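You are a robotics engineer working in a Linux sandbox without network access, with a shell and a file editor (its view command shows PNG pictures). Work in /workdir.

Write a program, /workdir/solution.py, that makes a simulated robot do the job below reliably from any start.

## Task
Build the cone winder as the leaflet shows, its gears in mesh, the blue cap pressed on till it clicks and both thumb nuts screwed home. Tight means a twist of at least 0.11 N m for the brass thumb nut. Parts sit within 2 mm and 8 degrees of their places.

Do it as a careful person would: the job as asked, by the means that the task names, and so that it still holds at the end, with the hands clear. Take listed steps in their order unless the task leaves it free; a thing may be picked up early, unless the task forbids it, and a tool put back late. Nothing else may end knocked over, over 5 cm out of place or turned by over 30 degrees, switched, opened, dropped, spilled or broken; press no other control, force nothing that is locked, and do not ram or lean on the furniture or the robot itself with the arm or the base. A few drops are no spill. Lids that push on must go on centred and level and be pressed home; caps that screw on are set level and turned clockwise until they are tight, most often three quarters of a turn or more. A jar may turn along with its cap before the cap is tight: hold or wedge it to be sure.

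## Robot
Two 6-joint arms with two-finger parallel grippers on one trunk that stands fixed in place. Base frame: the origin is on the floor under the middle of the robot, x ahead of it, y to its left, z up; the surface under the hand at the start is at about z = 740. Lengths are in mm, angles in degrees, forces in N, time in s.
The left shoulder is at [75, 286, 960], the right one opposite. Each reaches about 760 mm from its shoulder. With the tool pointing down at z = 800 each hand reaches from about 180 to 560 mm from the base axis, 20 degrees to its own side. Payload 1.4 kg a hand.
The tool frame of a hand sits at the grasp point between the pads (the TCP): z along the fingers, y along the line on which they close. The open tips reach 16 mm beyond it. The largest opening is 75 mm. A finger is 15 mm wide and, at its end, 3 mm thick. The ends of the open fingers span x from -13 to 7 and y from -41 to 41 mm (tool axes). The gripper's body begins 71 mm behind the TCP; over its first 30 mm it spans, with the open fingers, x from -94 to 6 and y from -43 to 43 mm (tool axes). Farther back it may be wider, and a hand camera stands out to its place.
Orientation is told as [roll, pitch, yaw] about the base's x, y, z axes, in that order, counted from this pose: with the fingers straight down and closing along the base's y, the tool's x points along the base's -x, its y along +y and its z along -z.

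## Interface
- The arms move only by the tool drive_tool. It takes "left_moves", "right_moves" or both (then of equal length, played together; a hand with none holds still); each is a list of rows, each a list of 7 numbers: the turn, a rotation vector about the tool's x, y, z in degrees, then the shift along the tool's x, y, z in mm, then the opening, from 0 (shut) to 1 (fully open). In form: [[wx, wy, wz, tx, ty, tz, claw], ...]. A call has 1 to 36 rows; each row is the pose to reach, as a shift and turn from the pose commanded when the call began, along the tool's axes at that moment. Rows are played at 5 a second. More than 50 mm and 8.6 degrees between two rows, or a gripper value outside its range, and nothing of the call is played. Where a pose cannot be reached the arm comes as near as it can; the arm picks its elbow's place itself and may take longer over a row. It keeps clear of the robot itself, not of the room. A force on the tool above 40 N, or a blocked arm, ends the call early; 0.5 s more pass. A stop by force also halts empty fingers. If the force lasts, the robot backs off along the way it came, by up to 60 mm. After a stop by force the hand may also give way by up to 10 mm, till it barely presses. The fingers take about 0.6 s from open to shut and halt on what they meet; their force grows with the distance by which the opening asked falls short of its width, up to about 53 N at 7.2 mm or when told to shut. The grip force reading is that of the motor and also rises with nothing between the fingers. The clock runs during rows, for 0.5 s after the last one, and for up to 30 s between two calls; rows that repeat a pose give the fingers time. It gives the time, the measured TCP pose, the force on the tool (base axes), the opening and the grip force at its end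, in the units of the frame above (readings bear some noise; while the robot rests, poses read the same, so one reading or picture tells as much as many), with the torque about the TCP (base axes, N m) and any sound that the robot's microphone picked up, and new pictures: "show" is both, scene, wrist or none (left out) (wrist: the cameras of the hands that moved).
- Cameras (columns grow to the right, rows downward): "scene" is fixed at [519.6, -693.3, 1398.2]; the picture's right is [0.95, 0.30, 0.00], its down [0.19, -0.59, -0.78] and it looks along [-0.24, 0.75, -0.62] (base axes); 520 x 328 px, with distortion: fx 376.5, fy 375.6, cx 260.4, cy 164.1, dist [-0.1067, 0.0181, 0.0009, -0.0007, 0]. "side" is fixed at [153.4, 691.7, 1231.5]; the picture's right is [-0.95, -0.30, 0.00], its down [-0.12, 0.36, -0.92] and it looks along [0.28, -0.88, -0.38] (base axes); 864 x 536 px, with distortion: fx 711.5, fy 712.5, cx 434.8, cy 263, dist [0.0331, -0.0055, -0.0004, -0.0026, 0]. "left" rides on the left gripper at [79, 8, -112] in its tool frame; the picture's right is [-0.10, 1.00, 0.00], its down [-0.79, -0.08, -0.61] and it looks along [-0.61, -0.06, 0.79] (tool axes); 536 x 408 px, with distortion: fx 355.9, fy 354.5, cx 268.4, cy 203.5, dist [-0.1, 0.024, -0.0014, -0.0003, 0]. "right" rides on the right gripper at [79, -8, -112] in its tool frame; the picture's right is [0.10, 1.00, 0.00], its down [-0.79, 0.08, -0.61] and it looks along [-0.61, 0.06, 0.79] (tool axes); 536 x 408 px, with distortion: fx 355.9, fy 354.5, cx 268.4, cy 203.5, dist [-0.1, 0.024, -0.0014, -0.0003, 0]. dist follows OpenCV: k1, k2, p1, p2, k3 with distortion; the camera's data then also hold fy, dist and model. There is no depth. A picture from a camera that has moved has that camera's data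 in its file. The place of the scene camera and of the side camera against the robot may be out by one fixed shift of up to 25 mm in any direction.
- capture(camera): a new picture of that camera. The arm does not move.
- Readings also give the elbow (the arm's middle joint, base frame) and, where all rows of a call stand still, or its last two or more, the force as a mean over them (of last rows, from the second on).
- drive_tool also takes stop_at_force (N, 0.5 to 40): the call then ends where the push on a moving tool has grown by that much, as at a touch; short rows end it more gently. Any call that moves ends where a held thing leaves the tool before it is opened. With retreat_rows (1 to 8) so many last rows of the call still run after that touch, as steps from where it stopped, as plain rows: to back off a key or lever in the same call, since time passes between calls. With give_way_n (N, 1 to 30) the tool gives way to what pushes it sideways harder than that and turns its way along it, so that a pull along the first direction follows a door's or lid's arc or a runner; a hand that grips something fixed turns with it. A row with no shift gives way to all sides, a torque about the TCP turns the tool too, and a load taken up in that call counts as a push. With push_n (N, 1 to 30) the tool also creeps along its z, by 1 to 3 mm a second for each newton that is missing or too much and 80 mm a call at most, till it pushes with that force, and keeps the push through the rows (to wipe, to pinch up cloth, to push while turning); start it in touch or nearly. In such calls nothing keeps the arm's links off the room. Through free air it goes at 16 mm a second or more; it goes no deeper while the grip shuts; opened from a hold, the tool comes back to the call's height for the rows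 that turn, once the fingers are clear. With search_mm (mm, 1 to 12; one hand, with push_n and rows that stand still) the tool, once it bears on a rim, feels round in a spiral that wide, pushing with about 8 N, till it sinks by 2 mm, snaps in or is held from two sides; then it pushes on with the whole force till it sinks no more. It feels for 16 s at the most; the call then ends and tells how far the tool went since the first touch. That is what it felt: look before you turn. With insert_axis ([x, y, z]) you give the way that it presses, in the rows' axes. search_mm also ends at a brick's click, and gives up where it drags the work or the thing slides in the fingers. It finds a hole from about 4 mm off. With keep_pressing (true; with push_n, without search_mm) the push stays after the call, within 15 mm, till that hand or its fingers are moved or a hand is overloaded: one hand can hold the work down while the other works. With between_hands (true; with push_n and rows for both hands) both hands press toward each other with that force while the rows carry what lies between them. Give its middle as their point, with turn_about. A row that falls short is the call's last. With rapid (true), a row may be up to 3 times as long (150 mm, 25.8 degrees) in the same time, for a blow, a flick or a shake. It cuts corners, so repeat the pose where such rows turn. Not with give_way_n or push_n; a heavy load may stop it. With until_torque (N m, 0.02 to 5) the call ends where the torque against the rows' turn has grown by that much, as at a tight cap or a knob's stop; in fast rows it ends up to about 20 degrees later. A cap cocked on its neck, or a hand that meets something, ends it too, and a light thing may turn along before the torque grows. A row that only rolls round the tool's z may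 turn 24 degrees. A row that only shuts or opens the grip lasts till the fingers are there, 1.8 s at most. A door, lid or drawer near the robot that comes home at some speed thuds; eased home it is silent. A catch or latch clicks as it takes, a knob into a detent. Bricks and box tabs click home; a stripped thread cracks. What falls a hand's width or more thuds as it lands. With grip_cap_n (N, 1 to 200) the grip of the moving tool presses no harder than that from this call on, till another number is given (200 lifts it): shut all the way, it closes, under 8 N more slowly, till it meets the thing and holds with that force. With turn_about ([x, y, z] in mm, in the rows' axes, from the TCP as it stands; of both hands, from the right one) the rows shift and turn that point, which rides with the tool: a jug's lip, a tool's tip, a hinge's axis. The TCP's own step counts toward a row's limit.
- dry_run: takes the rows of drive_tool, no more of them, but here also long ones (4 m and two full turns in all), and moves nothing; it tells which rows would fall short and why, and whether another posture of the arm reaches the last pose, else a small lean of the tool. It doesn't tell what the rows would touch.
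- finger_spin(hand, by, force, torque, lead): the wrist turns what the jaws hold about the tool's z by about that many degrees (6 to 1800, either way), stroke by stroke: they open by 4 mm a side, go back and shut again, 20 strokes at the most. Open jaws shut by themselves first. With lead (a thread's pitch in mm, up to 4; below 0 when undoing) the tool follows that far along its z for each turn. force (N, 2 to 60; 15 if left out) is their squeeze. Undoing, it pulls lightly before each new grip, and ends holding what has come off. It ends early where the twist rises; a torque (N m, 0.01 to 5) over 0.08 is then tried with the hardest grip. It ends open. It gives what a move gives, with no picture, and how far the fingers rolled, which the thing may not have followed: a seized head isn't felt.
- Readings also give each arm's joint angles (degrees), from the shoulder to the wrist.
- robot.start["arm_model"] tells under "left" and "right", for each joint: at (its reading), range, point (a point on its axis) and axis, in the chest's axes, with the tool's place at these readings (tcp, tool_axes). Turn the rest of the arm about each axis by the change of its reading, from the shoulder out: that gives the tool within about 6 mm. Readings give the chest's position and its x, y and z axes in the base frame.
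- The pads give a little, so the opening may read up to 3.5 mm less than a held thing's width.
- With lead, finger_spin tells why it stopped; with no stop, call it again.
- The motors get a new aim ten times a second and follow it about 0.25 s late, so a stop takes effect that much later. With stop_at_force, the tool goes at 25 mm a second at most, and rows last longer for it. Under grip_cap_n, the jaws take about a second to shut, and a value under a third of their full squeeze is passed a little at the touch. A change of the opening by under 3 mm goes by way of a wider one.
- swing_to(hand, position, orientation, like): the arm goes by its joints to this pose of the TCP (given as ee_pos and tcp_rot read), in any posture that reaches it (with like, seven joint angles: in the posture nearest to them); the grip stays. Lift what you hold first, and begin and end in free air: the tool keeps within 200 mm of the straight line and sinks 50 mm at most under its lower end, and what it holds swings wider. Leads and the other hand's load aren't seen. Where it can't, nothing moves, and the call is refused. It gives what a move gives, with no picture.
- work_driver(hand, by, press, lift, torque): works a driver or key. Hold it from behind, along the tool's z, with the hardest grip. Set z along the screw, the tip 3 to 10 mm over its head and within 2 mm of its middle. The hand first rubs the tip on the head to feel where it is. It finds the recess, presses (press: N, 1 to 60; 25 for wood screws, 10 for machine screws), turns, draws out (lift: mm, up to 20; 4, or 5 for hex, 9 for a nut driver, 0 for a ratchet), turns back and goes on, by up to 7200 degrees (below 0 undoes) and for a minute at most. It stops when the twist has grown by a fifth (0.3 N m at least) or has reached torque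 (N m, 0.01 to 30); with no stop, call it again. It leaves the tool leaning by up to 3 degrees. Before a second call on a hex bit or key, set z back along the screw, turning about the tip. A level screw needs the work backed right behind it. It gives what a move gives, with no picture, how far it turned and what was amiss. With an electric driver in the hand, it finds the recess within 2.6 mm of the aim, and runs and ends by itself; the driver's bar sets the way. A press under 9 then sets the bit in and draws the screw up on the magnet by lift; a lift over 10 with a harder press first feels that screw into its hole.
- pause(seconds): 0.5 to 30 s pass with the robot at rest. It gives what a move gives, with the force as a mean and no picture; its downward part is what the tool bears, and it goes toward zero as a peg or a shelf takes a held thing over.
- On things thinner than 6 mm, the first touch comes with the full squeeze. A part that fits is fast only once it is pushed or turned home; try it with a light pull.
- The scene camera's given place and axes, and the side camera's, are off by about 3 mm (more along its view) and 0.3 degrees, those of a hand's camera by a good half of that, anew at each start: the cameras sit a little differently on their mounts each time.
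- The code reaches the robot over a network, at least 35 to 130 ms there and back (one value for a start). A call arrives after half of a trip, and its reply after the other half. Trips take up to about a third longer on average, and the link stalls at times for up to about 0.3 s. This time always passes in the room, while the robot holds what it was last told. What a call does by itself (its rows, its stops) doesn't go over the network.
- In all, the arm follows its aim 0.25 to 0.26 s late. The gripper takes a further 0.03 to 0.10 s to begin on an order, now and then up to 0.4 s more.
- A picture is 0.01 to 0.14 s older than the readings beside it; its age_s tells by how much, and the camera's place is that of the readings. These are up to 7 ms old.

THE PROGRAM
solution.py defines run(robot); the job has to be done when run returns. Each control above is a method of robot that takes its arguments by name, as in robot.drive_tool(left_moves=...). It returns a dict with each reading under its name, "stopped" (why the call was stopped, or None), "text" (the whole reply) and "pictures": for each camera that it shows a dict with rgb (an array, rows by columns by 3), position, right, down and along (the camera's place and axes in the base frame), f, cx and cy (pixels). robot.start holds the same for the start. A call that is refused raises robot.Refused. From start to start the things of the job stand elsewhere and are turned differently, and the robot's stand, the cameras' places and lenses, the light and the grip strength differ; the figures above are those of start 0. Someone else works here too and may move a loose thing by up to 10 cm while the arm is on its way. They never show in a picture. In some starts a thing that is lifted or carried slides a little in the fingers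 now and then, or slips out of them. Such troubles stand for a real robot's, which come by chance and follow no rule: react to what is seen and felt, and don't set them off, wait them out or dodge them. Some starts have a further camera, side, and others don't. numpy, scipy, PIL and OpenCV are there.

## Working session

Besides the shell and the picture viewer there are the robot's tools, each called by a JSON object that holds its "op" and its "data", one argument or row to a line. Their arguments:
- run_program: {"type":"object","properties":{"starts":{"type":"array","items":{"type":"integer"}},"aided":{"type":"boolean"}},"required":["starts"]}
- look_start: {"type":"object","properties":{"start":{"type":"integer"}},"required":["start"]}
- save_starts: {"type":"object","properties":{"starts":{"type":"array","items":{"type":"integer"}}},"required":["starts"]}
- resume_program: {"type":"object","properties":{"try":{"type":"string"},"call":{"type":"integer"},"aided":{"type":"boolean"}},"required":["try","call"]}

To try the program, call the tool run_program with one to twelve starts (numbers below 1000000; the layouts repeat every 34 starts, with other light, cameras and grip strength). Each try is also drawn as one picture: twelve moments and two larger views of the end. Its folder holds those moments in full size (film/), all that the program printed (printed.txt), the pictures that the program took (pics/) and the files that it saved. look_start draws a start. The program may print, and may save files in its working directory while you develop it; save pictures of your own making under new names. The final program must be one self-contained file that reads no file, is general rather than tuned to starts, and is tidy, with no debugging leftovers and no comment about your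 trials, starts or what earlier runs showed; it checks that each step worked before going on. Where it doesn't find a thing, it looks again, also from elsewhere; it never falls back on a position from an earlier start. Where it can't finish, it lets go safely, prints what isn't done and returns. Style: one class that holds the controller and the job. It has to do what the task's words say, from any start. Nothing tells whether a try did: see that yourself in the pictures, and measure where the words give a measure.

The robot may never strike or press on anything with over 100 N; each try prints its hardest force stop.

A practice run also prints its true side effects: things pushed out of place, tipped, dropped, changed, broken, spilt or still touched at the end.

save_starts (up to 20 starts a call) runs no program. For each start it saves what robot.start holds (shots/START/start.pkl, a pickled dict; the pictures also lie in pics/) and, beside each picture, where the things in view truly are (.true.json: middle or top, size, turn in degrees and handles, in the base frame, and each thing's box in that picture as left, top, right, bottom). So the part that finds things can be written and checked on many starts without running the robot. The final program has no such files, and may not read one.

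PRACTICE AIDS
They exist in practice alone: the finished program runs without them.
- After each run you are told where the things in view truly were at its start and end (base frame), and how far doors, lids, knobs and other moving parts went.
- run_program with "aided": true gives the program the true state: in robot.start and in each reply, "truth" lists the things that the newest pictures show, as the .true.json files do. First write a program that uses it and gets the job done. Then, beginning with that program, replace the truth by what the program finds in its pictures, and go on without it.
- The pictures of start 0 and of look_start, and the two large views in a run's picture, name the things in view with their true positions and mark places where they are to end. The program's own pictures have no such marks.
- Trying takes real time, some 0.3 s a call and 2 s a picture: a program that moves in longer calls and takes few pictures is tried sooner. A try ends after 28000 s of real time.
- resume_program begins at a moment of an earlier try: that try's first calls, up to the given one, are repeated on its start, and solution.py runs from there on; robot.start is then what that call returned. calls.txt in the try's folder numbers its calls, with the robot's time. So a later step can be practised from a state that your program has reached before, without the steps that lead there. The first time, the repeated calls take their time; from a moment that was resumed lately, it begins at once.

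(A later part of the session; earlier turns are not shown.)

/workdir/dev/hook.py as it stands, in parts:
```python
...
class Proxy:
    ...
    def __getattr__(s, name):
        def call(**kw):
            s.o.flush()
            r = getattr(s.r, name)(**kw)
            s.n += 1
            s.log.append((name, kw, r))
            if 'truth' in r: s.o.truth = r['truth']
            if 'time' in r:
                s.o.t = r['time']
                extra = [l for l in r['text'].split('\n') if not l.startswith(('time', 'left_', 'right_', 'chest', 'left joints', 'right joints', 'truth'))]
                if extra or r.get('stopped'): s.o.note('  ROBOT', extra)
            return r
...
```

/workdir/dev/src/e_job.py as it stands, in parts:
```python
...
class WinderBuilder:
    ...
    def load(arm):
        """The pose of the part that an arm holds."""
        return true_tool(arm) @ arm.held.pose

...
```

```bash
cd /workdir/runs; f(){ sed -n "/STEP $2/,/CHECKPOINT/p" 022_start$1/log.txt | cut -c1-${3:-190}; }; f 35 yarn; echo; f 37 yarn | grep -v lowered;  echo; f 36 crank| grep -v lowered
```

```text
[420 785/1077] STEP yarn guide
[420 785/1078] plan yarn guide right 20.00 25.54 0.00 204.94
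[422 790/1083]   look 93 r [ 286.8 -297.   881. ] h26.1 t-20.6 base True 0.85 48 [-0.8 -1.3 -3.2 -0.2  0.2 -0.1] sd [0.5 0.6 0.4]
[422 790/1084] located 0.77 [ 0.6  3.2  0.6 -0.1 -0.  -0.9] [([320.0, -278.0, 787.0], -65.0, 0, [740.0, 833.0])]
[428 798/1092]   look 94 r [ 324.6 -276.2  765.9] h24.6 t-20.5 base True 0.72 17 [-1.4  0.2 -1.7 -0.1  0.1  0.1] sd [0.7 0.7 0.4]
[428 798/1092] at grip 0.66 [-1.9 -0.1 -1.7 -0.   0.6  0. ]
[431 801/1096]   look 95 r [ 322.9 -276.2  784.3] h24.5 t-20.1 base True 0.80 42 [-0.2 -0.1 -0.3 -0.   0.   0. ] sd [0.5 0.6 0.3]
[431 801/1096] held 29.70 0.40 53.56 [-1.1 -0.1  0.5 -1.9  2.3  3.5] [ 322.  -276.3  759.8    1.5    3.8  117.8] [([318.0, -276.0, 806.0], -66.0, 6, [758.0, 854.0])]
[433 804/1103]   look 96 r [ 421.9 -112.5  815.9] h-3.0 t-22.7 base True 0.82 99 [ 0.4  0.9  0.1  0.  -0.   0. ] sd [0.2 0.1 0.2]
[433 804/1103] held 29.60 0.31 42.03 [-0.1  0.2  0.2 -0.3  0.2  0.8] [ 422.  -111.8  791.4    0.3    1.2   91.2] [([418.0, -113.0, 837.0], -94.0, 5, [789.0, 885.0])]
[438 811/1114]   hole 0 [-1.2 -7.2] [-1.1 -7.2] -2.01
[439 812/1116]   lowered to 37.00 [-0.9 -7.3 -5.4 -0.8  0.4 -1.3] [-1.4, -4.1, 2.0] 29.60
[444 817/1125]   hole 1 [-1.3 -6. ] [-1.6 -5. ] -1.93
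[445 818/1127]   lowered to 37.00 [ 0.5 -6.4 -5.  -0.6  0.2 -1.1] [0.3, -4.3, 2.3] 29.60
[446 818/1128]   look 97 r [ 426.1 -116.4  796.5] h-5.2 t-23.5 base True 0.56 59 [-0.5  0.1 -0.   0.1  0.  -0. ] sd [0.3 0.4 0.3]
[446 818/1128] held 29.60 0.31 41.85 [-0.3  0.1  0.2 -0.3  0.3  0.5] [ 426.3 -115.7  772.4   -0.4    1.2   89.4] [([422.0, -119.0, 818.0], -96.0, 5, [770.0, 866.0])]
[451 824/1136]   hole 2 [-1.3 -4.2] [-1.5 -3.1] -1.97
[452 826/1138]   lowered to 37.00 [-0.  -4.  -5.1 -0.6  0.2 -0.9] [-1.4, -6.0, 0.3] 29.60
[457 832/1149]   hole 3 [-1.5 -3.7] [-1.8 -3. ] -2.25
[458 832/1150]   lowered to 37.00 [-0.1 -3.9 -5.1 -0.6  0.4 -0.8] [-1.6, -7.8, -0.3] 29.60
[459 832/1151]   look 98 r [ 425.7 -114.3  796.7] h-5.4 t-23.6 base True 0.55 59 [-0.6  0.1 -0.2  0.  -0.   0. ] sd [0.3 0.3 0.3]
[459 832/1151] held 29.60 0.36 48.16 [-0.3 -0.2 -0.1 -0.9  1.3  0.5] [ 425.7 -113.5  772.5    0.1    2.5   89.8] [([422.0, -118.0, 818.0], -97.0, 4, [770.0, 866.0])]
[464 838/1160]   hole 4 [-1.2 -1.2] [-1.3  0.1] -1.74
[465 840/1162]   lowered to 37.00 [ 0.2 -0.4 -5.5 -0.1 -0.1 -0.2] [-0.1, -7.0, -1.2] 29.50
[468 844/1167]   hole 5 [-1.9  0.2] [-1.7  0.1] -1.74
[469 845/1169]   lowered to 37.00 [-1.3 -0.1 -5.3  0.3  0.6  0.1] [1.3, -4.8, -1.7] 29.60
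[470 845/1171]   look 99 r [ 425.3 -111.   795.9] h-5.0 t-24.4 base True 0.54 65 [-0.8  0.1  0.3  0.  -0.  -0. ] sd [0.5 0.4 0.4]
[470 845/1171] held 29.60 0.44 59.22 [ 0.3 -0.5 -0.2 -1.   0.2 -1.1] [ 426.1 -110.   771.5    0.     1.3   89. ] [([421.0, -116.0, 817.0], -96.0, 3, [770.0, 865.0])]
[473 849/1177]   hole 6 [-0.2  0.7] [-0.   0.8] -1.10
[474 850/1179]   lowered to 37.00 [-0.   0.9 -5.5  0.3  0.2  0.1] [4.6, -4.5, -3.0] 29.30
[479 856/1189]   hole 7 [-0.6  1.3] [-0.1  0.9] -1.31
[480 857/1191]   lowered to 37.00 [-1.9  1.6 -4.5  0.5  0.3  0.7] [1.4, -4.0, -3.0] 29.30
[481 857/1192]   look 100 r [ 424.3 -109.7  797.1] h-3.3 t-24.8 base True 0.57 70 [-0.4  0.  -0.1 -0.1 -0.   0. ] sd [0.4 0.4 0.3]
[481 857/1192] held 29.30 0.49 65.08 [-0.2 -0.4  0.1 -0.3 -0.2 -1.1] [ 425.  -108.5  772.9    0.2   -0.    89.6] [([420.0, -115.0, 819.0], -94.0, 2, [771.0, 866.0])]
[485 862/1201]   hole 8 [-1.5  0.6] [-0.7  0.7] -2.43
[486 863/1202]   lowered to 37.00 [-1.6  0.7 -4.3  0.2  0.5  0.7] [0.4, -4.4, -3.3] 29.30
[491 869/1213]   hole 9 [-1.4  1.2] [-0.5  0.6] -1.81
[492 870/1215]   lowered to 37.00 [-1.3  1.  -4.2  0.1  0.4  0.4] [-1.1, -4.1, -1.9] 29.30
[493 870/1216]   look 101 r [ 425.  -110.5  797.2] h-2.5 t-24.4 base True 0.60 71 [-0.1 -0.   0.3 -0.   0.   0. ] sd [0.4 0.4 0.3]
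[493 870/1216] held 29.30 0.49 64.89 [-0.2 -0.2  0.2  0.  -0.2 -0.9] [ 425.3 -109.5  773.1    0.3    0.1   89.5] [([421.0, -116.0, 819.0], -93.0, 2, [772.0, 866.0])]
[496 874/1223]   hole 10 [-0.5 -0.4] [ 0.5 -0.8] -1.86
[497 875/1225]   lowered to 37.00 [-0.4 -0.4 -4.6  0.   0.4  0.1] [0.1, -4.2, -3.5] 29.30
[502 881/1236]   hole 11 [ 0.6 -1.6] [ 0.2 -1.2] -2.34
[503 882/1238]   lowered to 37.00 [-0.6 -1.9 -4.4 -0.4  0.3  0.1] [0.0, -4.8, -4.0] 29.30
[504 882/1239]   look 102 r [ 426.2 -112.1  796.8] h-1.9 t-24.4 base True 0.58 68 [-0.  -0.   0.2 -0.   0.   0. ] sd [0.3 0.4 0.3]
[504 882/1239] held 29.30 0.54 70.94 [-0.2 -0.1  0.2 -0.1 -0.1 -1.3] [ 426.3 -111.4  772.9   -0.2    0.5   88.9] [([422.0, -118.0, 818.0], -93.0, 2, [771.0, 866.0])]
[504 882/1239] TROUBLE yarn guide the yarn guide didn't find its place
[505 882/1240]   look 103 r [ 426.2 -112.1  796.7] h-1.9 t-24.4 base True 0.58 69 [-0.1 -0.   0.1 -0.   0.   0. ] sd [0.3 0.4 0.3]
[505 882/1240] CHECKPOINT trouble

[440 812/1091] STEP yarn guide
[440 812/1092] plan yarn guide right 20.00 -0.22 0.00 202.85
[442 817/1097]   look 105 r [ 291.3 -265.2  878. ] h0.8 t-20.1 base True 0.72 53 [ 0.1 -1.5 -1.7 -0.1  0.1 -0.1] sd [0.5 0.4 0.4]
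[442 817/1097] located 0.86 [ 0.1 -1.6  0.7 -0.1  0.   0.2] [([339.0, -263.0, 787.0], -90.0, 0, [740.0, 833.0])]
[447 824/1104]   look 106 r [ 332.4 -271.2  766.5] h0.1 t-19.9 base True 0.51 15 [-1.3 -0.1 -1.7 -0.1  0.   0. ] sd [1.1 0.7 0.6]
[447 824/1104] at grip 0.74 [-0.6  1.4 -1.9  0.1 -0.1 -0. ]
[450 826/1109]   look 107 r [ 335.9 -269.4  785.6] h0.1 t-20.7 base True 0.57 24 [-0.2 -0.4  0.1 -0.  -0.1 -0. ] sd [0.9 0.6 0.5]
[450 826/1109] held 29.80 0.21 26.95 [-0.7  0.3 -0.4 -0.2 -0.1  0.3] [ 337.  -269.   760.    -0.5   -0.8   90.7] [([341.0, -260.0, 806.0], -91.0, 6, [758.0, 855.0])]
[452 829/1115]   look 108 r [ 411.2 -119.6  823.3] h-0.2 t-20.5 base True 0.80 107 [ 0.7  0.5 -0.7  0.   0.1 -0.1] sd [0.2 0.1 0.2]
[452 829/1115] held 29.90 0.22 28.55 [-0.2  0.1 -0.   0.6 -0.5 -0.3] [ 412.8 -119.5  798.1   -0.3   -1.3   89.9] [([418.0, -110.0, 845.0], -91.0, 7, [796.0, 893.0])]
[457 836/1125]   hole 0 [-3.2  1. ] [-4.1  0.4] -21.39
[463 844/1136]   ROBOT ['stops so far: 1, the hardest at 40 N', 'stopped in row 4 (right hand): the force on the tool passed its limit at 40 N (the readings are from after the stop); the com
[463 844/1136]   hole 1 [-4.2  0.5] [-7.7 -1.2] -26.64
[464 846/1138]   ROBOT ['stops so far: 1, the hardest at 40 N']
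[465 846/1140]   look 109 r [ 408.5 -121.3  818.4] h-0.1 t-19.8 base True 0.75 106 [-0.1  0.1 -0.7  0.   0.1 -0. ] sd [0.2 0.1 0.2]
[465 846/1140] held 29.90 0.20 25.35 [-0.2  0.2 -0.1  0.4  0.2 -0. ] [ 409.7 -121.2  793.1    0.5   -0.1   90.3] [([415.0, -112.0, 840.0], -91.0, 7, [792.0, 889.0])]
[466 848/1142]   ROBOT ['stops so far: 1, the hardest at 40 N']
[467 849/1144]   ROBOT ['stops so far: 1, the hardest at 40 N']
[468 850/1146]   ROBOT ['stops so far: 1, the hardest at 40 N']
[469 851/1147]   ROBOT ['stops so far: 1, the hardest at 40 N']
[470 853/1150]   ROBOT ['stops so far: 1, the hardest at 40 N']
[470 853/1150]   hole 2 [-7.1 -1.8] [-8.2 -3.2] -18.39
[471 854/1152]   ROBOT ['stops so far: 1, the hardest at 40 N']
[472 856/1154]   ROBOT ['stops so far: 1, the hardest at 40 N']
[473 857/1155]   ROBOT ['stops so far: 1, the hardest at 40 N']
[474 858/1157]   ROBOT ['stops so far: 1, the hardest at 40 N']
[475 859/1159]   ROBOT ['stops so far: 1, the hardest at 40 N']
[476 860/1161]   ROBOT ['stops so far: 2, the hardest at 41 N', 'stopped in row 3 (right hand): the force on the tool passed its limit at 41 N (the readings are from after the stop); the com
[476 860/1161]   hole 3 [-7.9 -2.1] [-10.5  -3. ] -24.32
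[477 862/1163]   ROBOT ['stops so far: 2, the hardest at 41 N']
[478 862/1164]   look 110 r [ 406.1 -122.8  816.5] h-0.1 t-19.2 base True 0.75 102 [-0.2  0.2 -0.4  0.   0.  -0. ] sd [0.2 0.1 0.2]
[478 862/1164] held 29.50 0.22 28.20 [-1.   0.3 -0.3 -0.2  2.   1.2] [ 406.2 -122.6  790.9    1.7    2.5   91.4] [([413.0, -113.0, 838.0], -91.0, 7, [790.0, 887.0])]
[479 863/1166]   ROBOT ['stops so far: 2, the hardest at 41 N']
[480 864/1168]   ROBOT ['stops so far: 2, the hardest at 41 N']
[481 865/1170]   ROBOT ['stops so far: 2, the hardest at 41 N']
[482 867/1171]   ROBOT ['stops so far: 2, the hardest at 41 N']
[483 868/1174]   ROBOT ['stops so far: 2, the hardest at 41 N']
[483 868/1174]   hole 4 [-9.4 -3.3] [-10.9  -5.2] -17.20
[484 870/1175]   ROBOT ['stops so far: 2, the hardest at 41 N']
[485 871/1177]   ROBOT ['stops so far: 2, the hardest at 41 N']
[486 872/1179]   ROBOT ['stops so far: 2, the hardest at 41 N']
[487 873/1180]   ROBOT ['stops so far: 2, the hardest at 41 N']
[488 874/1183]   ROBOT ['stops so far: 2, the hardest at 41 N']
[489 875/1185]   ROBOT ['stops so far: 3, the hardest at 41 N', 'stopped in row 3 (right hand): the force on the tool passed its limit at 40 N (the readings are from after the stop); the com
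[489 875/1185]   hole 5 [-10.2  -4.2] [-11.5  -2.9] -24.68
[490 877/1187]   ROBOT ['stops so far: 3, the hardest at 41 N']
[491 877/1188]   look 111 r [ 405.8 -123.2  816.6] h-0.2 t-18.8 base True 0.74 98 [ 0.1  0.1 -0.3 -0.   0.   0. ] sd [0.2 0.1 0.2]
[491 877/1188] held 29.50 0.26 32.90 [-1.2  0.4 -0.3 -0.3  2.2  1.8] [ 405.5 -123.   791.     2.     3.2   92.1] [([413.0, -114.0, 838.0], -91.0, 6, [790.0, 887.0])]
[492 878/1191]   ROBOT ['stops so far: 3, the hardest at 41 N']
[493 879/1193]   ROBOT ['stops so far: 3, the hardest at 41 N']
[494 881/1195]   ROBOT ['stops so far: 3, the hardest at 41 N']
[495 882/1197]   ROBOT ['stops so far: 3, the hardest at 41 N']
[496 884/1200]   ROBOT ['stops so far: 3, the hardest at 41 N']
[496 884/1200]   hole 6 [-10.3  -4. ] [-10.8  -5.3] -16.72
[497 885/1202]   ROBOT ['stops so far: 3, the hardest at 41 N']
[498 886/1204]   ROBOT ['stops so far: 3, the hardest at 41 N']
[499 887/1206]   ROBOT ['stops so far: 3, the hardest at 41 N']
[500 888/1208]   ROBOT ['stops so far: 3, the hardest at 41 N']
[501 889/1211]   ROBOT ['stops so far: 3, the hardest at 41 N']
[502 890/1213]   ROBOT ['stops so far: 4, the hardest at 41 N', 'stopped in row 3 (right hand): the force on the tool passed its limit at 41 N (the readings are from after the stop); the com
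[502 890/1213]   hole 7 [-10.5  -4.3] [-11.1  -4. ] -24.53
[503 892/1215]   ROBOT ['stops so far: 4, the hardest at 41 N']
[504 892/1217]   look 112 r [ 405.8 -123.5  816.5] h-0.2 t-18.9 base True 0.78 101 [ 0.2 -0.  -0.1 -0.   0.  -0. ] sd [0.2 0.1 0.2]
[504 892/1217] held 29.10 0.29 36.55 [-1.4  0.5 -0.3 -0.3  2.4  2. ] [ 405.4 -123.3  790.9    2.1    3.3   92.3] [([413.0, -115.0, 838.0], -90.0, 6, [790.0, 887.0])]
[505 893/1219]   ROBOT ['stops so far: 4, the hardest at 41 N']
[506 895/1221]   ROBOT ['stops so far: 4, the hardest at 41 N']
[507 896/1223]   ROBOT ['stops so far: 4, the hardest at 41 N']
[508 897/1225]   ROBOT ['stops so far: 4, the hardest at 41 N']
[509 899/1228]   ROBOT ['stops so far: 4, the hardest at 41 N']
[509 899/1228]   hole 8 [-9.4 -3.7] [-11.2  -5.8] -16.86
[510 900/1231]   ROBOT ['stops so far: 4, the hardest at 41 N']
[511 901/1233]   ROBOT ['stops so far: 4, the hardest at 41 N']
[512 902/1235]   ROBOT ['stops so far: 4, the hardest at 41 N']
[513 903/1237]   ROBOT ['stops so far: 4, the hardest at 41 N']
[514 905/1239]   ROBOT ['stops so far: 4, the hardest at 41 N']
[515 906/1241]   ROBOT ['stops so far: 5, the hardest at 41 N', 'stopped in row 2 (right hand): the force on the tool passed its limit at 41 N (the readings are from after the stop); the com
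[515 906/1241]   hole 9 [-10.3  -4.7] [-11.1  -4.3] -24.25
[516 907/1243]   ROBOT ['stops so far: 5, the hardest at 41 N']
[517 907/1244]   look 113 r [ 405.8 -123.7  816.3] h-0.3 t-18.9 base True 0.77 99 [ 0.1  0.1 -0.1 -0.   0.  -0. ] sd [0.2 0.1 0.2]
[517 907/1244] held 29.10 0.34 43.53 [-1.7  0.5 -0.3 -0.5  2.7  2.4] [ 405.1 -123.4  790.8    2.2    3.7   92.4] [([413.0, -115.0, 838.0], -91.0, 6, [789.0, 886.0])]
[518 908/1247]   ROBOT ['stops so far: 5, the hardest at 41 N']
[519 910/1249]   ROBOT ['stops so far: 5, the hardest at 41 N']
[520 911/1252]   ROBOT ['stops so far: 5, the hardest at 41 N']
[521 912/1254]   ROBOT ['stops so far: 5, the hardest at 41 N']
[522 914/1257]   ROBOT ['stops so far: 5, the hardest at 41 N']
[522 914/1257]   hole 10 [-7.2 -1.7] [-8.9 -2.7] -13.64
[523 914/1259]   ROBOT ['stops so far: 5, the hardest at 41 N']
[524 916/1261]   ROBOT ['stops so far: 5, the hardest at 41 N']
[525 917/1264]   ROBOT ['stops so far: 5, the hardest at 41 N']
[526 918/1266]   ROBOT ['stops so far: 5, the hardest at 41 N']
[527 919/1268]   ROBOT ['stops so far: 5, the hardest at 41 N']
[528 920/1271]   ROBOT ['stops so far: 6, the hardest at 41 N', 'stopped in row 3 (right hand): the force on the tool passed its limit at 41 N (the readings are from after the stop); the com
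[528 920/1271]   hole 11 [-8.4 -2.8] [-9.2 -1.8] -20.98
[529 922/1273]   ROBOT ['stops so far: 6, the hardest at 41 N']
[530 922/1274]   look 114 r [ 407.8 -121.7  813.4] h-2.4 t-22.0 base True 0.78 100 [ 0.2 -0.2 -0.2  0.   0.  -0. ] sd [0.2 0.1 0.2]
[530 922/1274] held 29.10 0.43 55.21 [-0.7  0.  -0.1 -1.1  0.6  1.5] [ 407.8 -121.1  787.9   -0.1    1.9   91.9] [([414.0, -113.0, 835.0], -93.0, 4, [787.0, 883.0])]
[530 922/1274] TROUBLE yarn guide the yarn guide didn't find its place
[531 922/1276]   look 115 r [ 407.7 -121.7  813.5] h-2.4 t-22.0 base True 0.78 99 [ 0.1 -0.1 -0.1  0.   0.  -0. ] sd [0.2 0.1 0.2]
[531 922/1276] CHECKPOINT trouble

[91 164/269] STEP crank
[91 164/271] plan crank right 35.00 24.00 29.09 2.65
[94 174/278]   look 24 r [438.   70.5 836. ] h23.8 t-35.2 base False 0.55 14 [-0.5 -1.   0.1 -0.   0.  -0. ] sd [0.8 0.2 0.5]
[94 174/279] located 0.65 [-1.  -2.2  2.4  0.2 -0.  -0.2] [([493.0, 86.0, 766.0], -95.0, 0, [740.0, 793.0])]
[98 180/284]   look 25 r [499.6  98.5 773. ] h24.3 t-34.8 base False 0.00 0 [0. 0. 0. 0. 0. 0.] sd [1.3 0.8 1. ]
[98 180/284] at grip 0.56 [ 0.6  1.7  1.2 -0.1 -0.2 -0.3]
[101 182/288]   look 26 r [499.7  98.9 786.9] h24.3 t-34.4 base False 0.00 0 [0. 0. 0. 0. 0. 0.] sd [1.3 0.8 1.1]
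[101 182/288] held 16.60 0.55 139.01 [ 0.5 -0.2  0.3 -0.2  0.  -0.5] [500.8  51.1 757.2  -0.5   0.3 -95.4] [([493.0, 86.0, 781.0], -95.0, 0, [754.0, 808.0])]
[103 185/292]   look 27 r [519.8 -65.  856.6] h30.1 t-34.6 base True 0.82 31 [-0.7  0.1 -0.6  0.   0.1 -0. ] sd [0.4 0.2 0.3]
[103 185/292] held 16.60 0.58 145.37 [-0.3 -0.   0.2 -0.2  0.1 -0.4] [ 525.5 -112.5  827.2   -0.6   -0.   -90.1] [([515.0, -77.0, 852.0], -89.0, 0, [825.0, 878.0])]
[105 186/295]   look 28 r [570.3 -37.4 860.7] h29.9 t-35.0 base True 0.83 24 [ 0.1 -1.6 -0.4 -0.   0.  -0. ] sd [0.6 0.2 0.5]
[105 186/295] held 16.60 0.60 150.08 [-0.2 -0.   0.1 -0.1  0.  -0.2] [575.9 -84.8 831.3  -0.3  -0.2 -90.4] [([565.0, -50.0, 855.0], -89.0, 0, [829.0, 882.0])]
[108 189/300]   look 29 r [571.5 -38.8 837.1] h30.3 t-35.3 base True 0.87 34 [-0.3  0.9  0.4  0.   0.  -0. ] sd [0.6 0.2 0.5]
[108 189/300] held 16.60 0.52 133.36 [ 0.1 -0.  -0.  -0.   0.2  0. ] [577.5 -86.  807.3   0.    0.2 -90. ] [([566.0, -51.0, 832.0], -89.0, 1, [805.0, 859.0])]
[112 194/306]   hole 0 [2.3 0.2] [ 2.7 -0.1] -2.52
[116 199/315]   hole 1 [-1.2 -1.3] [-1.1 -0.2] -0.57
[118 200/318]   look 30 r [568.  -38.6 833.5] h30.5 t-34.9 base True 0.82 29 [-0.1  0.6  0.3  0.   0.   0. ] sd [0.6 0.2 0.4]
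[118 200/318] held 16.60 0.58 145.13 [-0.3 -0.1  0.3  0.  -0.2  0.2] [573.8 -86.  804.2  -0.4   0.1 -89.6] [([563.0, -51.0, 829.0], -89.0, 0, [802.0, 855.0])]
[121 205/323]   hole 2 [-0.5  0.5] [-0.2  0.9] -1.81
[126 211/332]   hole 3 [-0.8 -1.4] [-0.6 -0.8] -1.68
[128 212/334]   look 31 r [571.2 -40.5 835.6] h30.3 t-34.9 base True 0.81 32 [-0.2  0.4  0.   0.   0.   0. ] sd [0.6 0.2 0.4]
[128 212/334] held 16.60 0.58 145.91 [-0.2 -0.   0.1  0.1  0.4  0.1] [576.5 -88.  806.2  -0.5   0.5 -89.7] [([566.0, -53.0, 831.0], -89.0, 0, [804.0, 858.0])]
[133 218/345]   hole 4 [ 1.3 -1.8] [ 2.5 -1. ] -2.80
[137 223/352]   hole 5 [0.4 2.5] [2.3 3.6] -2.96
[139 224/355]   look 32 r [568.4 -37.5 832.3] h30.3 t-34.8 base True 0.89 30 [-0.1  0.4  0.2  0.   0.   0. ] sd [0.6 0.2 0.4]
[139 224/355] held 16.60 0.57 143.98 [ 0.1 -0.   0.  -0.1 -0.3 -0. ] [573.9 -85.2 803.4  -0.7  -0.2 -89.7] [([563.0, -50.0, 828.0], -89.0, 0, [801.0, 854.0])]
[142 228/361]   hole 6 [-2.7  0.9] [-1.6 -0.1] -0.66
[148 235/371]   hole 7 [1.3 0.7] [2.9 1.4] -2.51
[150 236/374]   look 33 r [570.  -38.6 832.7] h30.1 t-34.6 base True 0.83 30 [ 0.2 -0.3  0.1 -0.  -0.   0. ] sd [0.6 0.2 0.4]
[150 236/374] held 16.60 0.57 143.01 [-0.1 -0.   0.  -0.   0.1 -0. ] [575.  -86.2 803.5  -0.8   0.4 -89.9] [([565.0, -51.0, 828.0], -89.0, 1, [801.0, 855.0])]
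[154 241/382]   hole 8 [-0.3 -1.9] [ 0.  -1.6] -1.76
[160 248/393]   hole 9 [-2.6  0.4] [-1.8  0. ] -0.31
[162 250/396]   look 34 r [568.1 -36.1 833. ] h30.3 t-34.7 base True 0.84 29 [-0.1  0.2  0.   0.   0.  -0. ] sd [0.6 0.2 0.4]
[162 250/397] held 16.60 0.57 144.21 [ 0.1 -0.   0.  -0.  -0.1  0.1] [573.5 -83.8 804.   -0.7   0.  -89.6] [([563.0, -49.0, 828.0], -89.0, 0, [801.0, 855.0])]
[165 254/403]   hole 10 [1.  3.3] [2.3 4.5] -2.51
[169 259/411]   hole 11 [1. 4.] [1.7 4.7] -2.55
[171 260/413]   look 35 r [567.6 -35.7 832.9] h30.2 t-34.9 base True 0.89 29 [-0.   0.1  0.   0.   0.   0. ] sd [0.6 0.2 0.4]
[171 260/413] held 16.60 0.57 142.84 [-0.  -0.   0.1 -0.   0.1  0.1] [572.9 -83.3 803.8  -0.6   0.1 -89.7] [([562.0, -48.0, 828.0], -89.0, 0, [802.0, 855.0])]
[171 260/413] TROUBLE crank the crank didn't find its place
[172 260/414]   look 36 r [567.5 -35.7 832.9] h30.2 t-34.9 base True 0.86 28 [-0.1  0.1 -0.1  0.   0.   0. ] sd [0.6 0.2 0.4]
[172 260/414] CHECKPOINT trouble
```

```bash
cd /workdir/runs; cat 022_start39/log.txt | cut -c1-220; grep -h ROBOT 022_start37/log.txt | cut -c1-200
```

```text
[3 6/14]   look 1 r [ 404.8 -125.9  957.6] h27.2 t-6.3 base True 0.82 149 [-9.8  1.8 -1.6  0.4  1.5 -1.2] sd [0.3 0.3 0.5]
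[6 15/33]   look 2 l [383.7  53.7 964.7] h-34.4 t-12.8 base True 0.82 149 [-9.1 16.3 -8.9  2.6  1.6 -0.9] sd [0.3 0.2 0.5]
[8 46/114]   look 3 l [285.7 136.  947.6] h-34.1 t0.1 base False 0.90 14 [-2.6 -3.4  0.1 -0.2  0.1 -0.2] sd [0.7 0.5 0.9]
[11 59/142]   look 4 r [ 309.7 -211.1  942.7] h17.5 t4.5 base True 0.86 73 [ 0.5 -2.8 -2.6 -0.3  0.2 -0. ] sd [0.4 0.6 0.7]
[13 64/151]   look 5 r [ 413.8 -251.3  957.7] h6.2 t-4.9 base True 0.78 126 [-2.6 -2.7 -1.9 -0.4 -0.   0.1] sd [0.2 0.3 0.5]
[15 66/154]   look 6 r [264.7 -71.2 946.6] h35.7 t0.2 base True 0.76 89 [-0.   2.9  0.3  0.4 -0.  -0.1] sd [0.5 0.2 0.6]
[15 66/154] CHECKPOINT survey
[15 66/154] STEP small gear
[15 66/157] plan small gear right 15.00 0.00 0.00 1.07
[17 71/161]   look 7 r [ 506.1 -171.8  827.2] h0.0 t-15.1 base True 0.68 56 [-0.1  0.9 -0.8 -0.   0.2  0.1] sd [0.3 0.3 0.4]
[17 71/161] located 0.57 [-0.4 -0.5  1.2 -0.  -0.  -0.2] [([501.0, -172.0, 762.0], -96.0, 0, [740.0, 783.0])]
[21 76/165]   look 8 r [ 506.6 -174.8  771.1] h-0.0 t-15.2 base True 0.68 40 [-0.8 -0.3  0.3 -0.   0.1  0.1] sd [0.3 0.2 0.3]
[21 76/165] at grip 0.57 [-1.3  0.2  0.1 -0.1  0.2  0. ]
[24 78/169]   look 9 r [ 502.9 -175.8  784.7] h-0.0 t-14.2 base True 0.65 43 [ 0.5 -0.2  0.5  0.  -0.  -0. ] sd [0.3 0.2 0.3]
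[24 78/169] held 20.10 0.15 30.10 [-0.4 -0.9 -0.1  0.4  1.1 -0.7] [ 502.  -176.8  754.4    1.6    1.6   83. ] [([493.0, -173.0, 763.0], -104.0, 0, [741.0, 784.0])]
[25 81/172]   ROBOT ['stopped in row 8 (right hand): the held thing left the tool; the commanded pose is now the measured one']
[25 81/172] TROUBLE small gear the small gear slipped out of the fingers
[26 81/173]   look 10 r [ 502.6 -164.7  918.2] h0.2 t-14.6 base True 0.74 40 [-0.  -3.4 -0.5 -0.1  0.2 -0.2] sd [0.5 0.3 0.9]
[26 81/173] CHECKPOINT trouble
[166 275/423]   ROBOT ['heard: snap']
[323 578/818]   ROBOT ['stopped in row 3 (left hand): the torque grew by the amount asked; the commanded pose is now the measured one']
[328 582/825]   ROBOT ['stopped in row 3 (left hand): the torque grew by the amount asked; the commanded pose is now the measured one']
[433 801/1080]   ROBOT ['stopped in row 17 (right hand): the torque grew by the amount asked; the commanded pose is now the measured one']
[438 809/1088]   ROBOT ['stopped in row 6 (right hand): the torque grew by the amount asked; the commanded pose is now the measured one']
[463 844/1136]   ROBOT ['stops so far: 1, the hardest at 40 N', 'stopped in row 4 (right hand): the force on the tool passed its limit at 40 N (the readings are from after the stop); the commanded pos
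[464 846/1138]   ROBOT ['stops so far: 1, the hardest at 40 N']
[466 848/1142]   ROBOT ['stops so far: 1, the hardest at 40 N']
[467 849/1144]   ROBOT ['stops so far: 1, the hardest at 40 N']
[468 850/1146]   ROBOT ['stops so far: 1, the hardest at 40 N']
[469 851/1147]   ROBOT ['stops so far: 1, the hardest at 40 N']
[470 853/1150]   ROBOT ['stops so far: 1, the hardest at 40 N']
[471 854/1152]   ROBOT ['stops so far: 1, the hardest at 40 N']
[472 856/1154]   ROBOT ['stops so far: 1, the hardest at 40 N']
[473 857/1155]   ROBOT ['stops so far: 1, the hardest at 40 N']
[474 858/1157]   ROBOT ['stops so far: 1, the hardest at 40 N']
[475 859/1159]   ROBOT ['stops so far: 1, the hardest at 40 N']
[476 860/1161]   ROBOT ['stops so far: 2, the hardest at 41 N', 'stopped in row 3 (right hand): the force on the tool passed its limit at 41 N (the readings are from after the stop); the commanded pos
[477 862/1163]   ROBOT ['stops so far: 2, the hardest at 41 N']
[479 863/1166]   ROBOT ['stops so far: 2, the hardest at 41 N']
[480 864/1168]   ROBOT ['stops so far: 2, the hardest at 41 N']
[481 865/1170]   ROBOT ['stops so far: 2, the hardest at 41 N']
[482 867/1171]   ROBOT ['stops so far: 2, the hardest at 41 N']
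[483 868/1174]   ROBOT ['stops so far: 2, the hardest at 41 N']
[484 870/1175]   ROBOT ['stops so far: 2, the hardest at 41 N']
[485 871/1177]   ROBOT ['stops so far: 2, the hardest at 41 N']
[486 872/1179]   ROBOT ['stops so far: 2, the hardest at 41 N']
[487 873/1180]   ROBOT ['stops so far: 2, the hardest at 41 N']
[488 874/1183]   ROBOT ['stops so far: 2, the hardest at 41 N']
[489 875/1185]   ROBOT ['stops so far: 3, the hardest at 41 N', 'stopped in row 3 (right hand): the force on the tool passed its limit at 40 N (the readings are from after the stop); the commanded pos
[490 877/1187]   ROBOT ['stops so far: 3, the hardest at 41 N']
[492 878/1191]   ROBOT ['stops so far: 3, the hardest at 41 N']
[493 879/1193]   ROBOT ['stops so far: 3, the hardest at 41 N']
[494 881/1195]   ROBOT ['stops so far: 3, the hardest at 41 N']
[495 882/1197]   ROBOT ['stops so far: 3, the hardest at 41 N']
[496 884/1200]   ROBOT ['stops so far: 3, the hardest at 41 N']
[497 885/1202]   ROBOT ['stops so far: 3, the hardest at 41 N']
[498 886/1204]   ROBOT ['stops so far: 3, the hardest at 41 N']
[499 887/1206]   ROBOT ['stops so far: 3, the hardest at 41 N']
[500 888/1208]   ROBOT ['stops so far: 3, the hardest at 41 N']
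[501 889/1211]   ROBOT ['stops so far: 3, the hardest at 41 N']
[502 890/1213]   ROBOT ['stops so far: 4, the hardest at 41 N', 'stopped in row 3 (right hand): the force on the tool passed its limit at 41 N (the readings are from after the stop); the commanded pos
[503 892/1215]   ROBOT ['stops so far: 4, the hardest at 41 N']
[505 893/1219]   ROBOT ['stops so far: 4, the hardest at 41 N']
[506 895/1221]   ROBOT ['stops so far: 4, the hardest at 41 N']
[507 896/1223]   ROBOT ['stops so far: 4, the hardest at 41 N']
[508 897/1225]   ROBOT ['stops so far: 4, the hardest at 41 N']
[509 899/1228]   ROBOT ['stops so far: 4, the hardest at 41 N']
[510 900/1231]   ROBOT ['stops so far: 4, the hardest at 41 N']
[511 901/1233]   ROBOT ['stops so far: 4, the hardest at 41 N']
[512 902/1235]   ROBOT ['stops so far: 4, the hardest at 41 N']
[513 903/1237]   ROBOT ['stops so far: 4, the hardest at 41 N']
[514 905/1239]   ROBOT ['stops so far: 4, the hardest at 41 N']
[515 906/1241]   ROBOT ['stops so far: 5, the hardest at 41 N', 'stopped in row 2 (right hand): the force on the tool passed its limit at 41 N (the readings are from after the stop); the commanded pos
[516 907/1243]   ROBOT ['stops so far: 5, the hardest at 41 N']
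[518 908/1247]   ROBOT ['stops so far: 5, the hardest at 41 N']
[519 910/1249]   ROBOT ['stops so far: 5, the hardest at 41 N']
[520 911/1252]   ROBOT ['stops so far: 5, the hardest at 41 N']
[521 912/1254]   ROBOT ['stops so far: 5, the hardest at 41 N']
[522 914/1257]   ROBOT ['stops so far: 5, the hardest at 41 N']
[523 914/1259]   ROBOT ['stops so far: 5, the hardest at 41 N']
[524 916/1261]   ROBOT ['stops so far: 5, the hardest at 41 N']
[525 917/1264]   ROBOT ['stops so far: 5, the hardest at 41 N']
[526 918/1266]   ROBOT ['stops so far: 5, the hardest at 41 N']
[527 919/1268]   ROBOT ['stops so far: 5, the hardest at 41 N']
[528 920/1271]   ROBOT ['stops so far: 6, the hardest at 41 N', 'stopped in row 3 (right hand): the force on the tool passed its limit at 41 N (the readings are from after the stop); the commanded pos
[529 922/1273]   ROBOT ['stops so far: 6, the hardest at 41 N']
```

```bash
cd /workdir/runs; sed -i "s/if extra or r.get('stopped'): s.o.note/extra = [l[:110] for l in extra if not l.startswith('stops so far')]\n                if extra or r.get('stopped'): s.o.note/" ../dev/hook.py; f(){ sed -n "/STEP $2/,/CHECKPOINT/p" 022_start$1/log.txt | cut -c1-${3:-170}; }; f 36 large | grep -v look | tail -9; f 38 large | grep -v look | tail -8; f 34 yarn | grep -E "plan|held|hole|seated"; for s in 34 35 36 37 38; do grep -E " plan |hole|seated" 022_start$s/log.txt | awk '/plan/{if(l)print l; l=$0; sub(/.*plan /,"",l); n=0} /hole/{n++} /seated/{x=$0; sub(/.*seated [a-z ]*/,"",x); sub(/\[\(.*/,"",x); l=l" | tries "n" | "x} END{print l}' | grep tries; done
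```

```text
[74 142/238] held 24.00 0.64 250.10 [ 0.8 -0.2  0.5 -0.3 -1.1 -1.6] [613.6  54.2 740.2   0.9   1.4   5.2] [([600.0, 65.0, 764.0], -79.0, 1, [740.0, 788.0])]
[76 145/243] held 24.00 0.63 246.25 [ 0.  -0.   0.  -0.  -0.  -0.1] [525.4 -64.  804.8   2.2   3.3  -0.5] [([513.0, -55.0, 828.0], -84.0, 4, [801.0, 854.0])]
[78 147/247] held 24.00 0.63 248.14 [ 0.  -0.  -0.1  0.   0.1 -0. ] [573.7 -79.3 822.8   1.3   1.8   0.1] [([561.0, -70.0, 845.0], -84.0, 2, [821.0, 870.0])]
[83 153/256]   hole 0 [-2.4  1.4] [-1.   0.4] 11.22
[85 156/260]   lowered to 28.90 [-0.   0.4  0.5 -0.1 -0.1 -0.1] [0.9, -0.1, -1.6] 24.10
[86 158/262]   lowered to 16.90 [-0.3  0.4  0.1  0.1  0.2 -0. ] [0.5, -0.9, -1.3] 24.10
[87 159/263]   lowered to 14.90 [ 0.1 -0.2  1.6 -0.  -0.1  0.5] [5.1, -4.6, -1.2] 24.10
[91 164/269] seated large gear 0.68 197.63 [ 0.3 -0.6 -0.2  0.1  0.2  0.1] [([565.0, -74.0, 779.0], -84.0, 0, [756.0, 801.0])]
[91 164/269] CHECKPOINT large_gear
[84 163/257]   lowered to 16.90 [-0.4 -0.7  7.9 -0.1  0.1  0. ] [0.9, -0.1, 5.4] 24.20
[85 165/259]   lowered to 10.90 [-0.4 -0.6 13.  -0.3  0.1  0.1] [-1.4, -0.1, 5.9] 24.20
[86 167/262]   lowered to 3.90 [-0.3 -0.4 19.5 -0.2  0.1  0.1] [-3.0, 1.8, 6.5] 24.20
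[87 168/263]   lowered to 28.90 [-0.7  0.4 -0.7 -0.5  0.3 -0.3] [-4.9, 3.8, -4.6] 24.20
[88 170/265]   lowered to 16.90 [-0.3 -0.6 -1.2 -0.2  0.1 -0.1] [-0.2, -0.1, -1.7] 24.20
[89 171/267]   lowered to 14.90 [-0.1  0.2  0.7  0.1 -0.2  0.4] [-0.9, -0.6, 0.6] 24.20
[93 175/272] seated large gear 0.35 93.72 [-0.3  0.1  0.6  0.   0.  -0.5] [([565.0, 26.0, 779.0], -85.0, 0, [756.0, 801.0])]
[93 175/272] CHECKPOINT large_gear
[399 763/1049] plan yarn guide right 40.00 -32.86 0.00 12.48
[408 779/1065] held 29.30 0.73 94.31 [-1.1  0.8  0.3  0.4  0.9 -0.5] [ 444.3 -278.7  758.9    0.7    0.9   55.2] [([451.0, -284.0, 806.0], -124.0, 0, [759.0, 853.0])]
[410 781/1069] held 29.30 0.75 96.47 [-0.3 -0.2  0.  -0.2  0.2 -0.3] [ 415.3 -108.9  786.4    0.5    0.6   89.3] [([422.0, -115.0, 832.0], -90.0, 0, [785.0, 879.0])]
[415 787/1078]   hole 0 [-1.4  0.3] [-1.9 -0.2] 10.48
[423 799/1091] seated yarn guide 0.45 32.76 [-0.  -0.4 -0.1  0.1 -0.   0.3] [([423.0, -114.0, 801.0], -90.0, 0, [754.0, 847.0])]
small gear right 15.00 0.00 0.00 0.98 | tries 1 | 0.55 80.73 [-0.3  0.1  0.7 -0.  -0.3 -5.2] 
brass gear right 10.00 6.00 71.16 2.02 | tries 1 | 0.28 41.10 [-0.2 -0.5 -0.8  0.   0.  -0.1] 
large gear left 15.00 -12.00 0.56 0.87 | tries 1 | 0.69 169.17 [-0.4 -0.   1.   0.  -0.   0.4] 
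crank left 10.00 0.00 25.04 0.38 | tries 2 | 0.46 101.77 [ 0.7  0.4  1.1 -0.1  0.1  3.1] 
blue cap right 10.00 78.00 54.00 3.92 | tries 1 | 0.44 18.98 [-0.5 -0.2 -0.3  0.   0.  -0. ] 
cone plate right 25.00 66.00 40.26 1.96 | tries 1 | 0.55 78.82 [-0.2 -0.7  0.5 -0.1  0.1 -0.1] 
cone right 15.00 0.00 0.00 6.60 | tries 1 | 0.55 53.80 [-0.2 -0.3  1.4 -0.  -0.1  0. ] 
thumb nut left 20.00 0.00 0.00 0.50 | tries 1 | 0.62 53.61 [-0.3  0.2  0.3 -0.  -0.2 -0. ] 
thumb nut right 15.00 66.00 0.00 0.92 | tries 1 | 0.60 50.70 [ 0.1 -0.3 -0.1 -0.   0.1 -0. ] 
yarn guide right 40.00 -32.86 0.00 12.48 | tries 1 | 0.45 32.76 [-0.  -0.4 -0.1  0.1 -0.   0.3] 
small gear right 15.00 0.00 0.00 1.12 | tries 1 | 0.63 101.17 [-0.4  0.2  1.  -0.1 -0.2  0.1] 
brass gear right 10.00 0.00 77.93 2.22 | tries 1 | 0.71 96.32 [ 0.1 -0.1  1.1 -0.1 -0.1  0.4] 
large gear left 15.00 0.00 -22.58 0.88 | tries 1 | 0.71 192.11 [-0.2  0.1  0.7  0.1 -0.  -0.6] 
crank left 10.00 0.00 17.34 0.29 | tries 1 | 0.34 78.18 [ 1.   0.5  0.4 -0.1  0.1  1.9] 
blue cap right 10.00 72.00 54.00 4.12 | tries 1 | 0.48 21.24 [-0.3 -0.4  0.   0.   0.  -0. ] 
cone plate left 30.00 -60.00 -35.84 2.21 | tries 2 | 0.60 83.00 [-0.8  0.3  0.1 -0.   0.   0.2] 
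cone right 10.00 0.00 0.00 6.89 | tries 1 | 0.65 60.52 [ 0.1  0.   1.  -0.  -0.1  0. ] 
thumb nut left 15.00 0.00 0.00 0.32 | tries 1 | 0.60 51.61 [-0.2  0.1  0.4  0.  -0.1  0. ] 
thumb nut right 15.00 60.00 0.00 1.00 | tries 2 | 0.64 54.61 [-0.2 -0.5  0.1  0.  -0.1 -0. ] 
small gear right 30.00 0.00 0.00 1.82 | tries 1 | 0.55 96.69 [-0.4  0.1  0.7 -0.1 -0.   2.6] 
brass gear right 40.00 -12.00 -7.26 7.61 | tries 1 | 0.64 157.53 [-0.5  0.3  0.7  0.1  0.2 -0.3] 
large gear left 40.00 -12.00 -24.92 5.43 | tries 1 | 0.68 197.63 [ 0.3 -0.6 -0.2  0.1  0.2  0.1] 
small gear right 15.00 0.00 0.00 0.92 | tries 1 | 0.63 101.75 [-0.3 -0.1  0.7  0.  -0.2 -0.8] 
brass gear right 10.00 0.00 76.91 2.75 | tries 1 | 0.70 104.32 [ 0.4 -0.3  1.1 -0.  -0.  -0.1] 
large gear left 15.00 -6.00 3.49 0.78 | tries 1 | 0.69 169.56 [-0.4 -0.2  0.9  0.1 -0.  -1.2] 
crank left 10.00 0.00 -9.51 0.21 | tries 1 | 0.38 84.19 [ 0.1 -0.2  1.1 -0.1 -0.   2.2] 
blue cap right 10.00 84.00 54.00 3.88 | tries 1 | 0.47 22.03 [-0.3 -0.4 -0.4  0.  -0.  -0. ] 
cone plate right 25.00 -24.00 -36.89 1.44 | tries 2 | 0.65 91.85 [-0.5  0.4  0.6  0.1  0.2  0.1] 
cone right 10.00 108.00 0.00 7.74 | tries 1 | 0.62 58.50 [-0.3 -0.1  2.   0.  -0.1 -0. ] 
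thumb nut left 15.00 0.00 0.00 0.29 | tries 1 | 0.64 54.60 [-0.1  0.1  0.5 -0.  -0.1  0. ] 
thumb nut right 10.00 66.00 0.00 0.96 | tries 1 | 0.70 56.84 [-0.  -0.3  0.6  0.  -0.1 -0. ] 
small gear right 30.00 0.00 12.00 2.41 | tries 1 | 0.60 101.88 [-0.4 -0.1  0.4  0.1 -0.1 -2.6] 
brass gear right 40.00 -6.00 -7.23 7.55 | tries 1 | 0.64 155.36 [-0.1  0.4  0.6  0.   0.3  1.4] 
large gear left 30.00 0.00 -17.56 1.99 | tries 1 | 0.35 93.72 [-0.3  0.1  0.6  0.   0.  -0.5] 
```

```bash
cd /workdir/dev; cat planall.py; cat sheet.py; python - <<'E'
import pickle
d=pickle.load(open('/workdir/shots/0/start.pkl','rb')); print(d['arm_model']['right']['range'])
E
```

```text
from lib import *
import sys,time
B=pickle.load(open('bases.pkl','rb')); B={s:np.array([min((466.5,517,567.5),key=lambda v:abs(v-b[0])),min((-27,-77,-127),key=lambda v:abs(v-b[1]))]) for s,b in B.items()}
B.update({4:(567.5,-27),12:(517,-27),24:(567.5,-27),29:(517,-27)})
class R: pass
def world(s):
    r=R(); r.start=load(s); w=WinderBuilder(r); w.base=upright((*B[s],740)); T=[t for t in truth(s) if t['name'] in KINDS]
    for p in w.parts:
        t=next(t for t in T if KINDS[t['name']] is p.kind); T.remove(t); p.pose=truepose(t)
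    return w
if __name__=='__main__':
  for s in map(int,sys.argv[1:]):
    w=world(s); P=lambda k:next(p for p in w.parts if p.kind is k and not p.seated); t0=time.time(); out=[]
    for k,seat,top in ((SMALL_GEAR,w.seat(SPINDLE.at,WASHER),SPINDLE.top),(BRASS_GEAR,w.seat(MIDDLE_SHAFT.at,WASHER,0,20),MIDDLE_SHAFT.top),(LARGE_GEAR,w.seat(LEFT_SHAFT.at,WASHER,0,90),LEFT_SHAFT.top),
        (CRANK,w.seat(LEFT_SHAFT.at,WASHER+33.8,-90,360),LEFT_SHAFT.top),(CAP,w.seat(MIDDLE_SHAFT.at,WASHER+18),MIDDLE_SHAFT.top),(CONE_PLATE,w.seat(SPINDLE.at,WASHER+32.6,10,90),SPINDLE.top),(CONE,w.seat(SPINDLE.at,WASHER+44.8),SPINDLE.top),
        (NUT,w.seat(LEFT_SHAFT.at,WASHER+45.8),LEFT_SHAFT.top),(NUT,w.seat(SPINDLE.at,WASHER+104.8),SPINDLE.top),(GUIDE,w.seat(TAB.at,PLATE,90,180),TAB.top)):
        p=P(k); pl=w.plan(p,seat,740+top-seat.pose[2,3]+20); p.pose=seat.pose; p.seated=True
        out.append('%s %s%2.0f %4.0f %4.0f %5.1f'%(k.name[:7],pl.arm.side[0],pl.tilt,pl.first,pl.last,pl.cost))
    print(s,B[s],'%.0fs'%(time.time()-t0),'\n   '+' | '.join(out[:5])+'\n   '+' | '.join(out[5:]),flush=True)
import cv2,numpy as np,sys
d=sys.argv[1]; ks=[int(k) for k in sys.argv[2].split(',')]; y0,y1,x0,x1=[int(v) for v in sys.argv[3].split(',')] if len(sys.argv)>3 else (300,816,330,750)
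z=float(sys.argv[4]) if len(sys.argv)>4 else 1
ims=[]
for k in ks:
    im=cv2.resize(cv2.imread('/workdir/runs/%s/v%03d.jpg'%(d,k))[y0:y1,x0:x1],None,fx=z,fy=z,interpolation=cv2.INTER_AREA); cv2.putText(im,str(k),(3,20),0,.7,(0,0,255),2); ims.append(im)
n=max(1,min(len(ims),1750//ims[0].shape[1]))
while len(ims)%n: ims.append(ims[0]*0)
cv2.imwrite('/workdir/view/t.png',np.vstack([np.hstack(ims[i:i+n]) for i in range(0,len(ims),n)]))
[[-148.0, 173.0], [-88.0, 118.0], [0.0, 0.0], [2.0, 175.0], [-88.0, 88.0], [2.0, 178.0], [-118.0, 118.0]]
```

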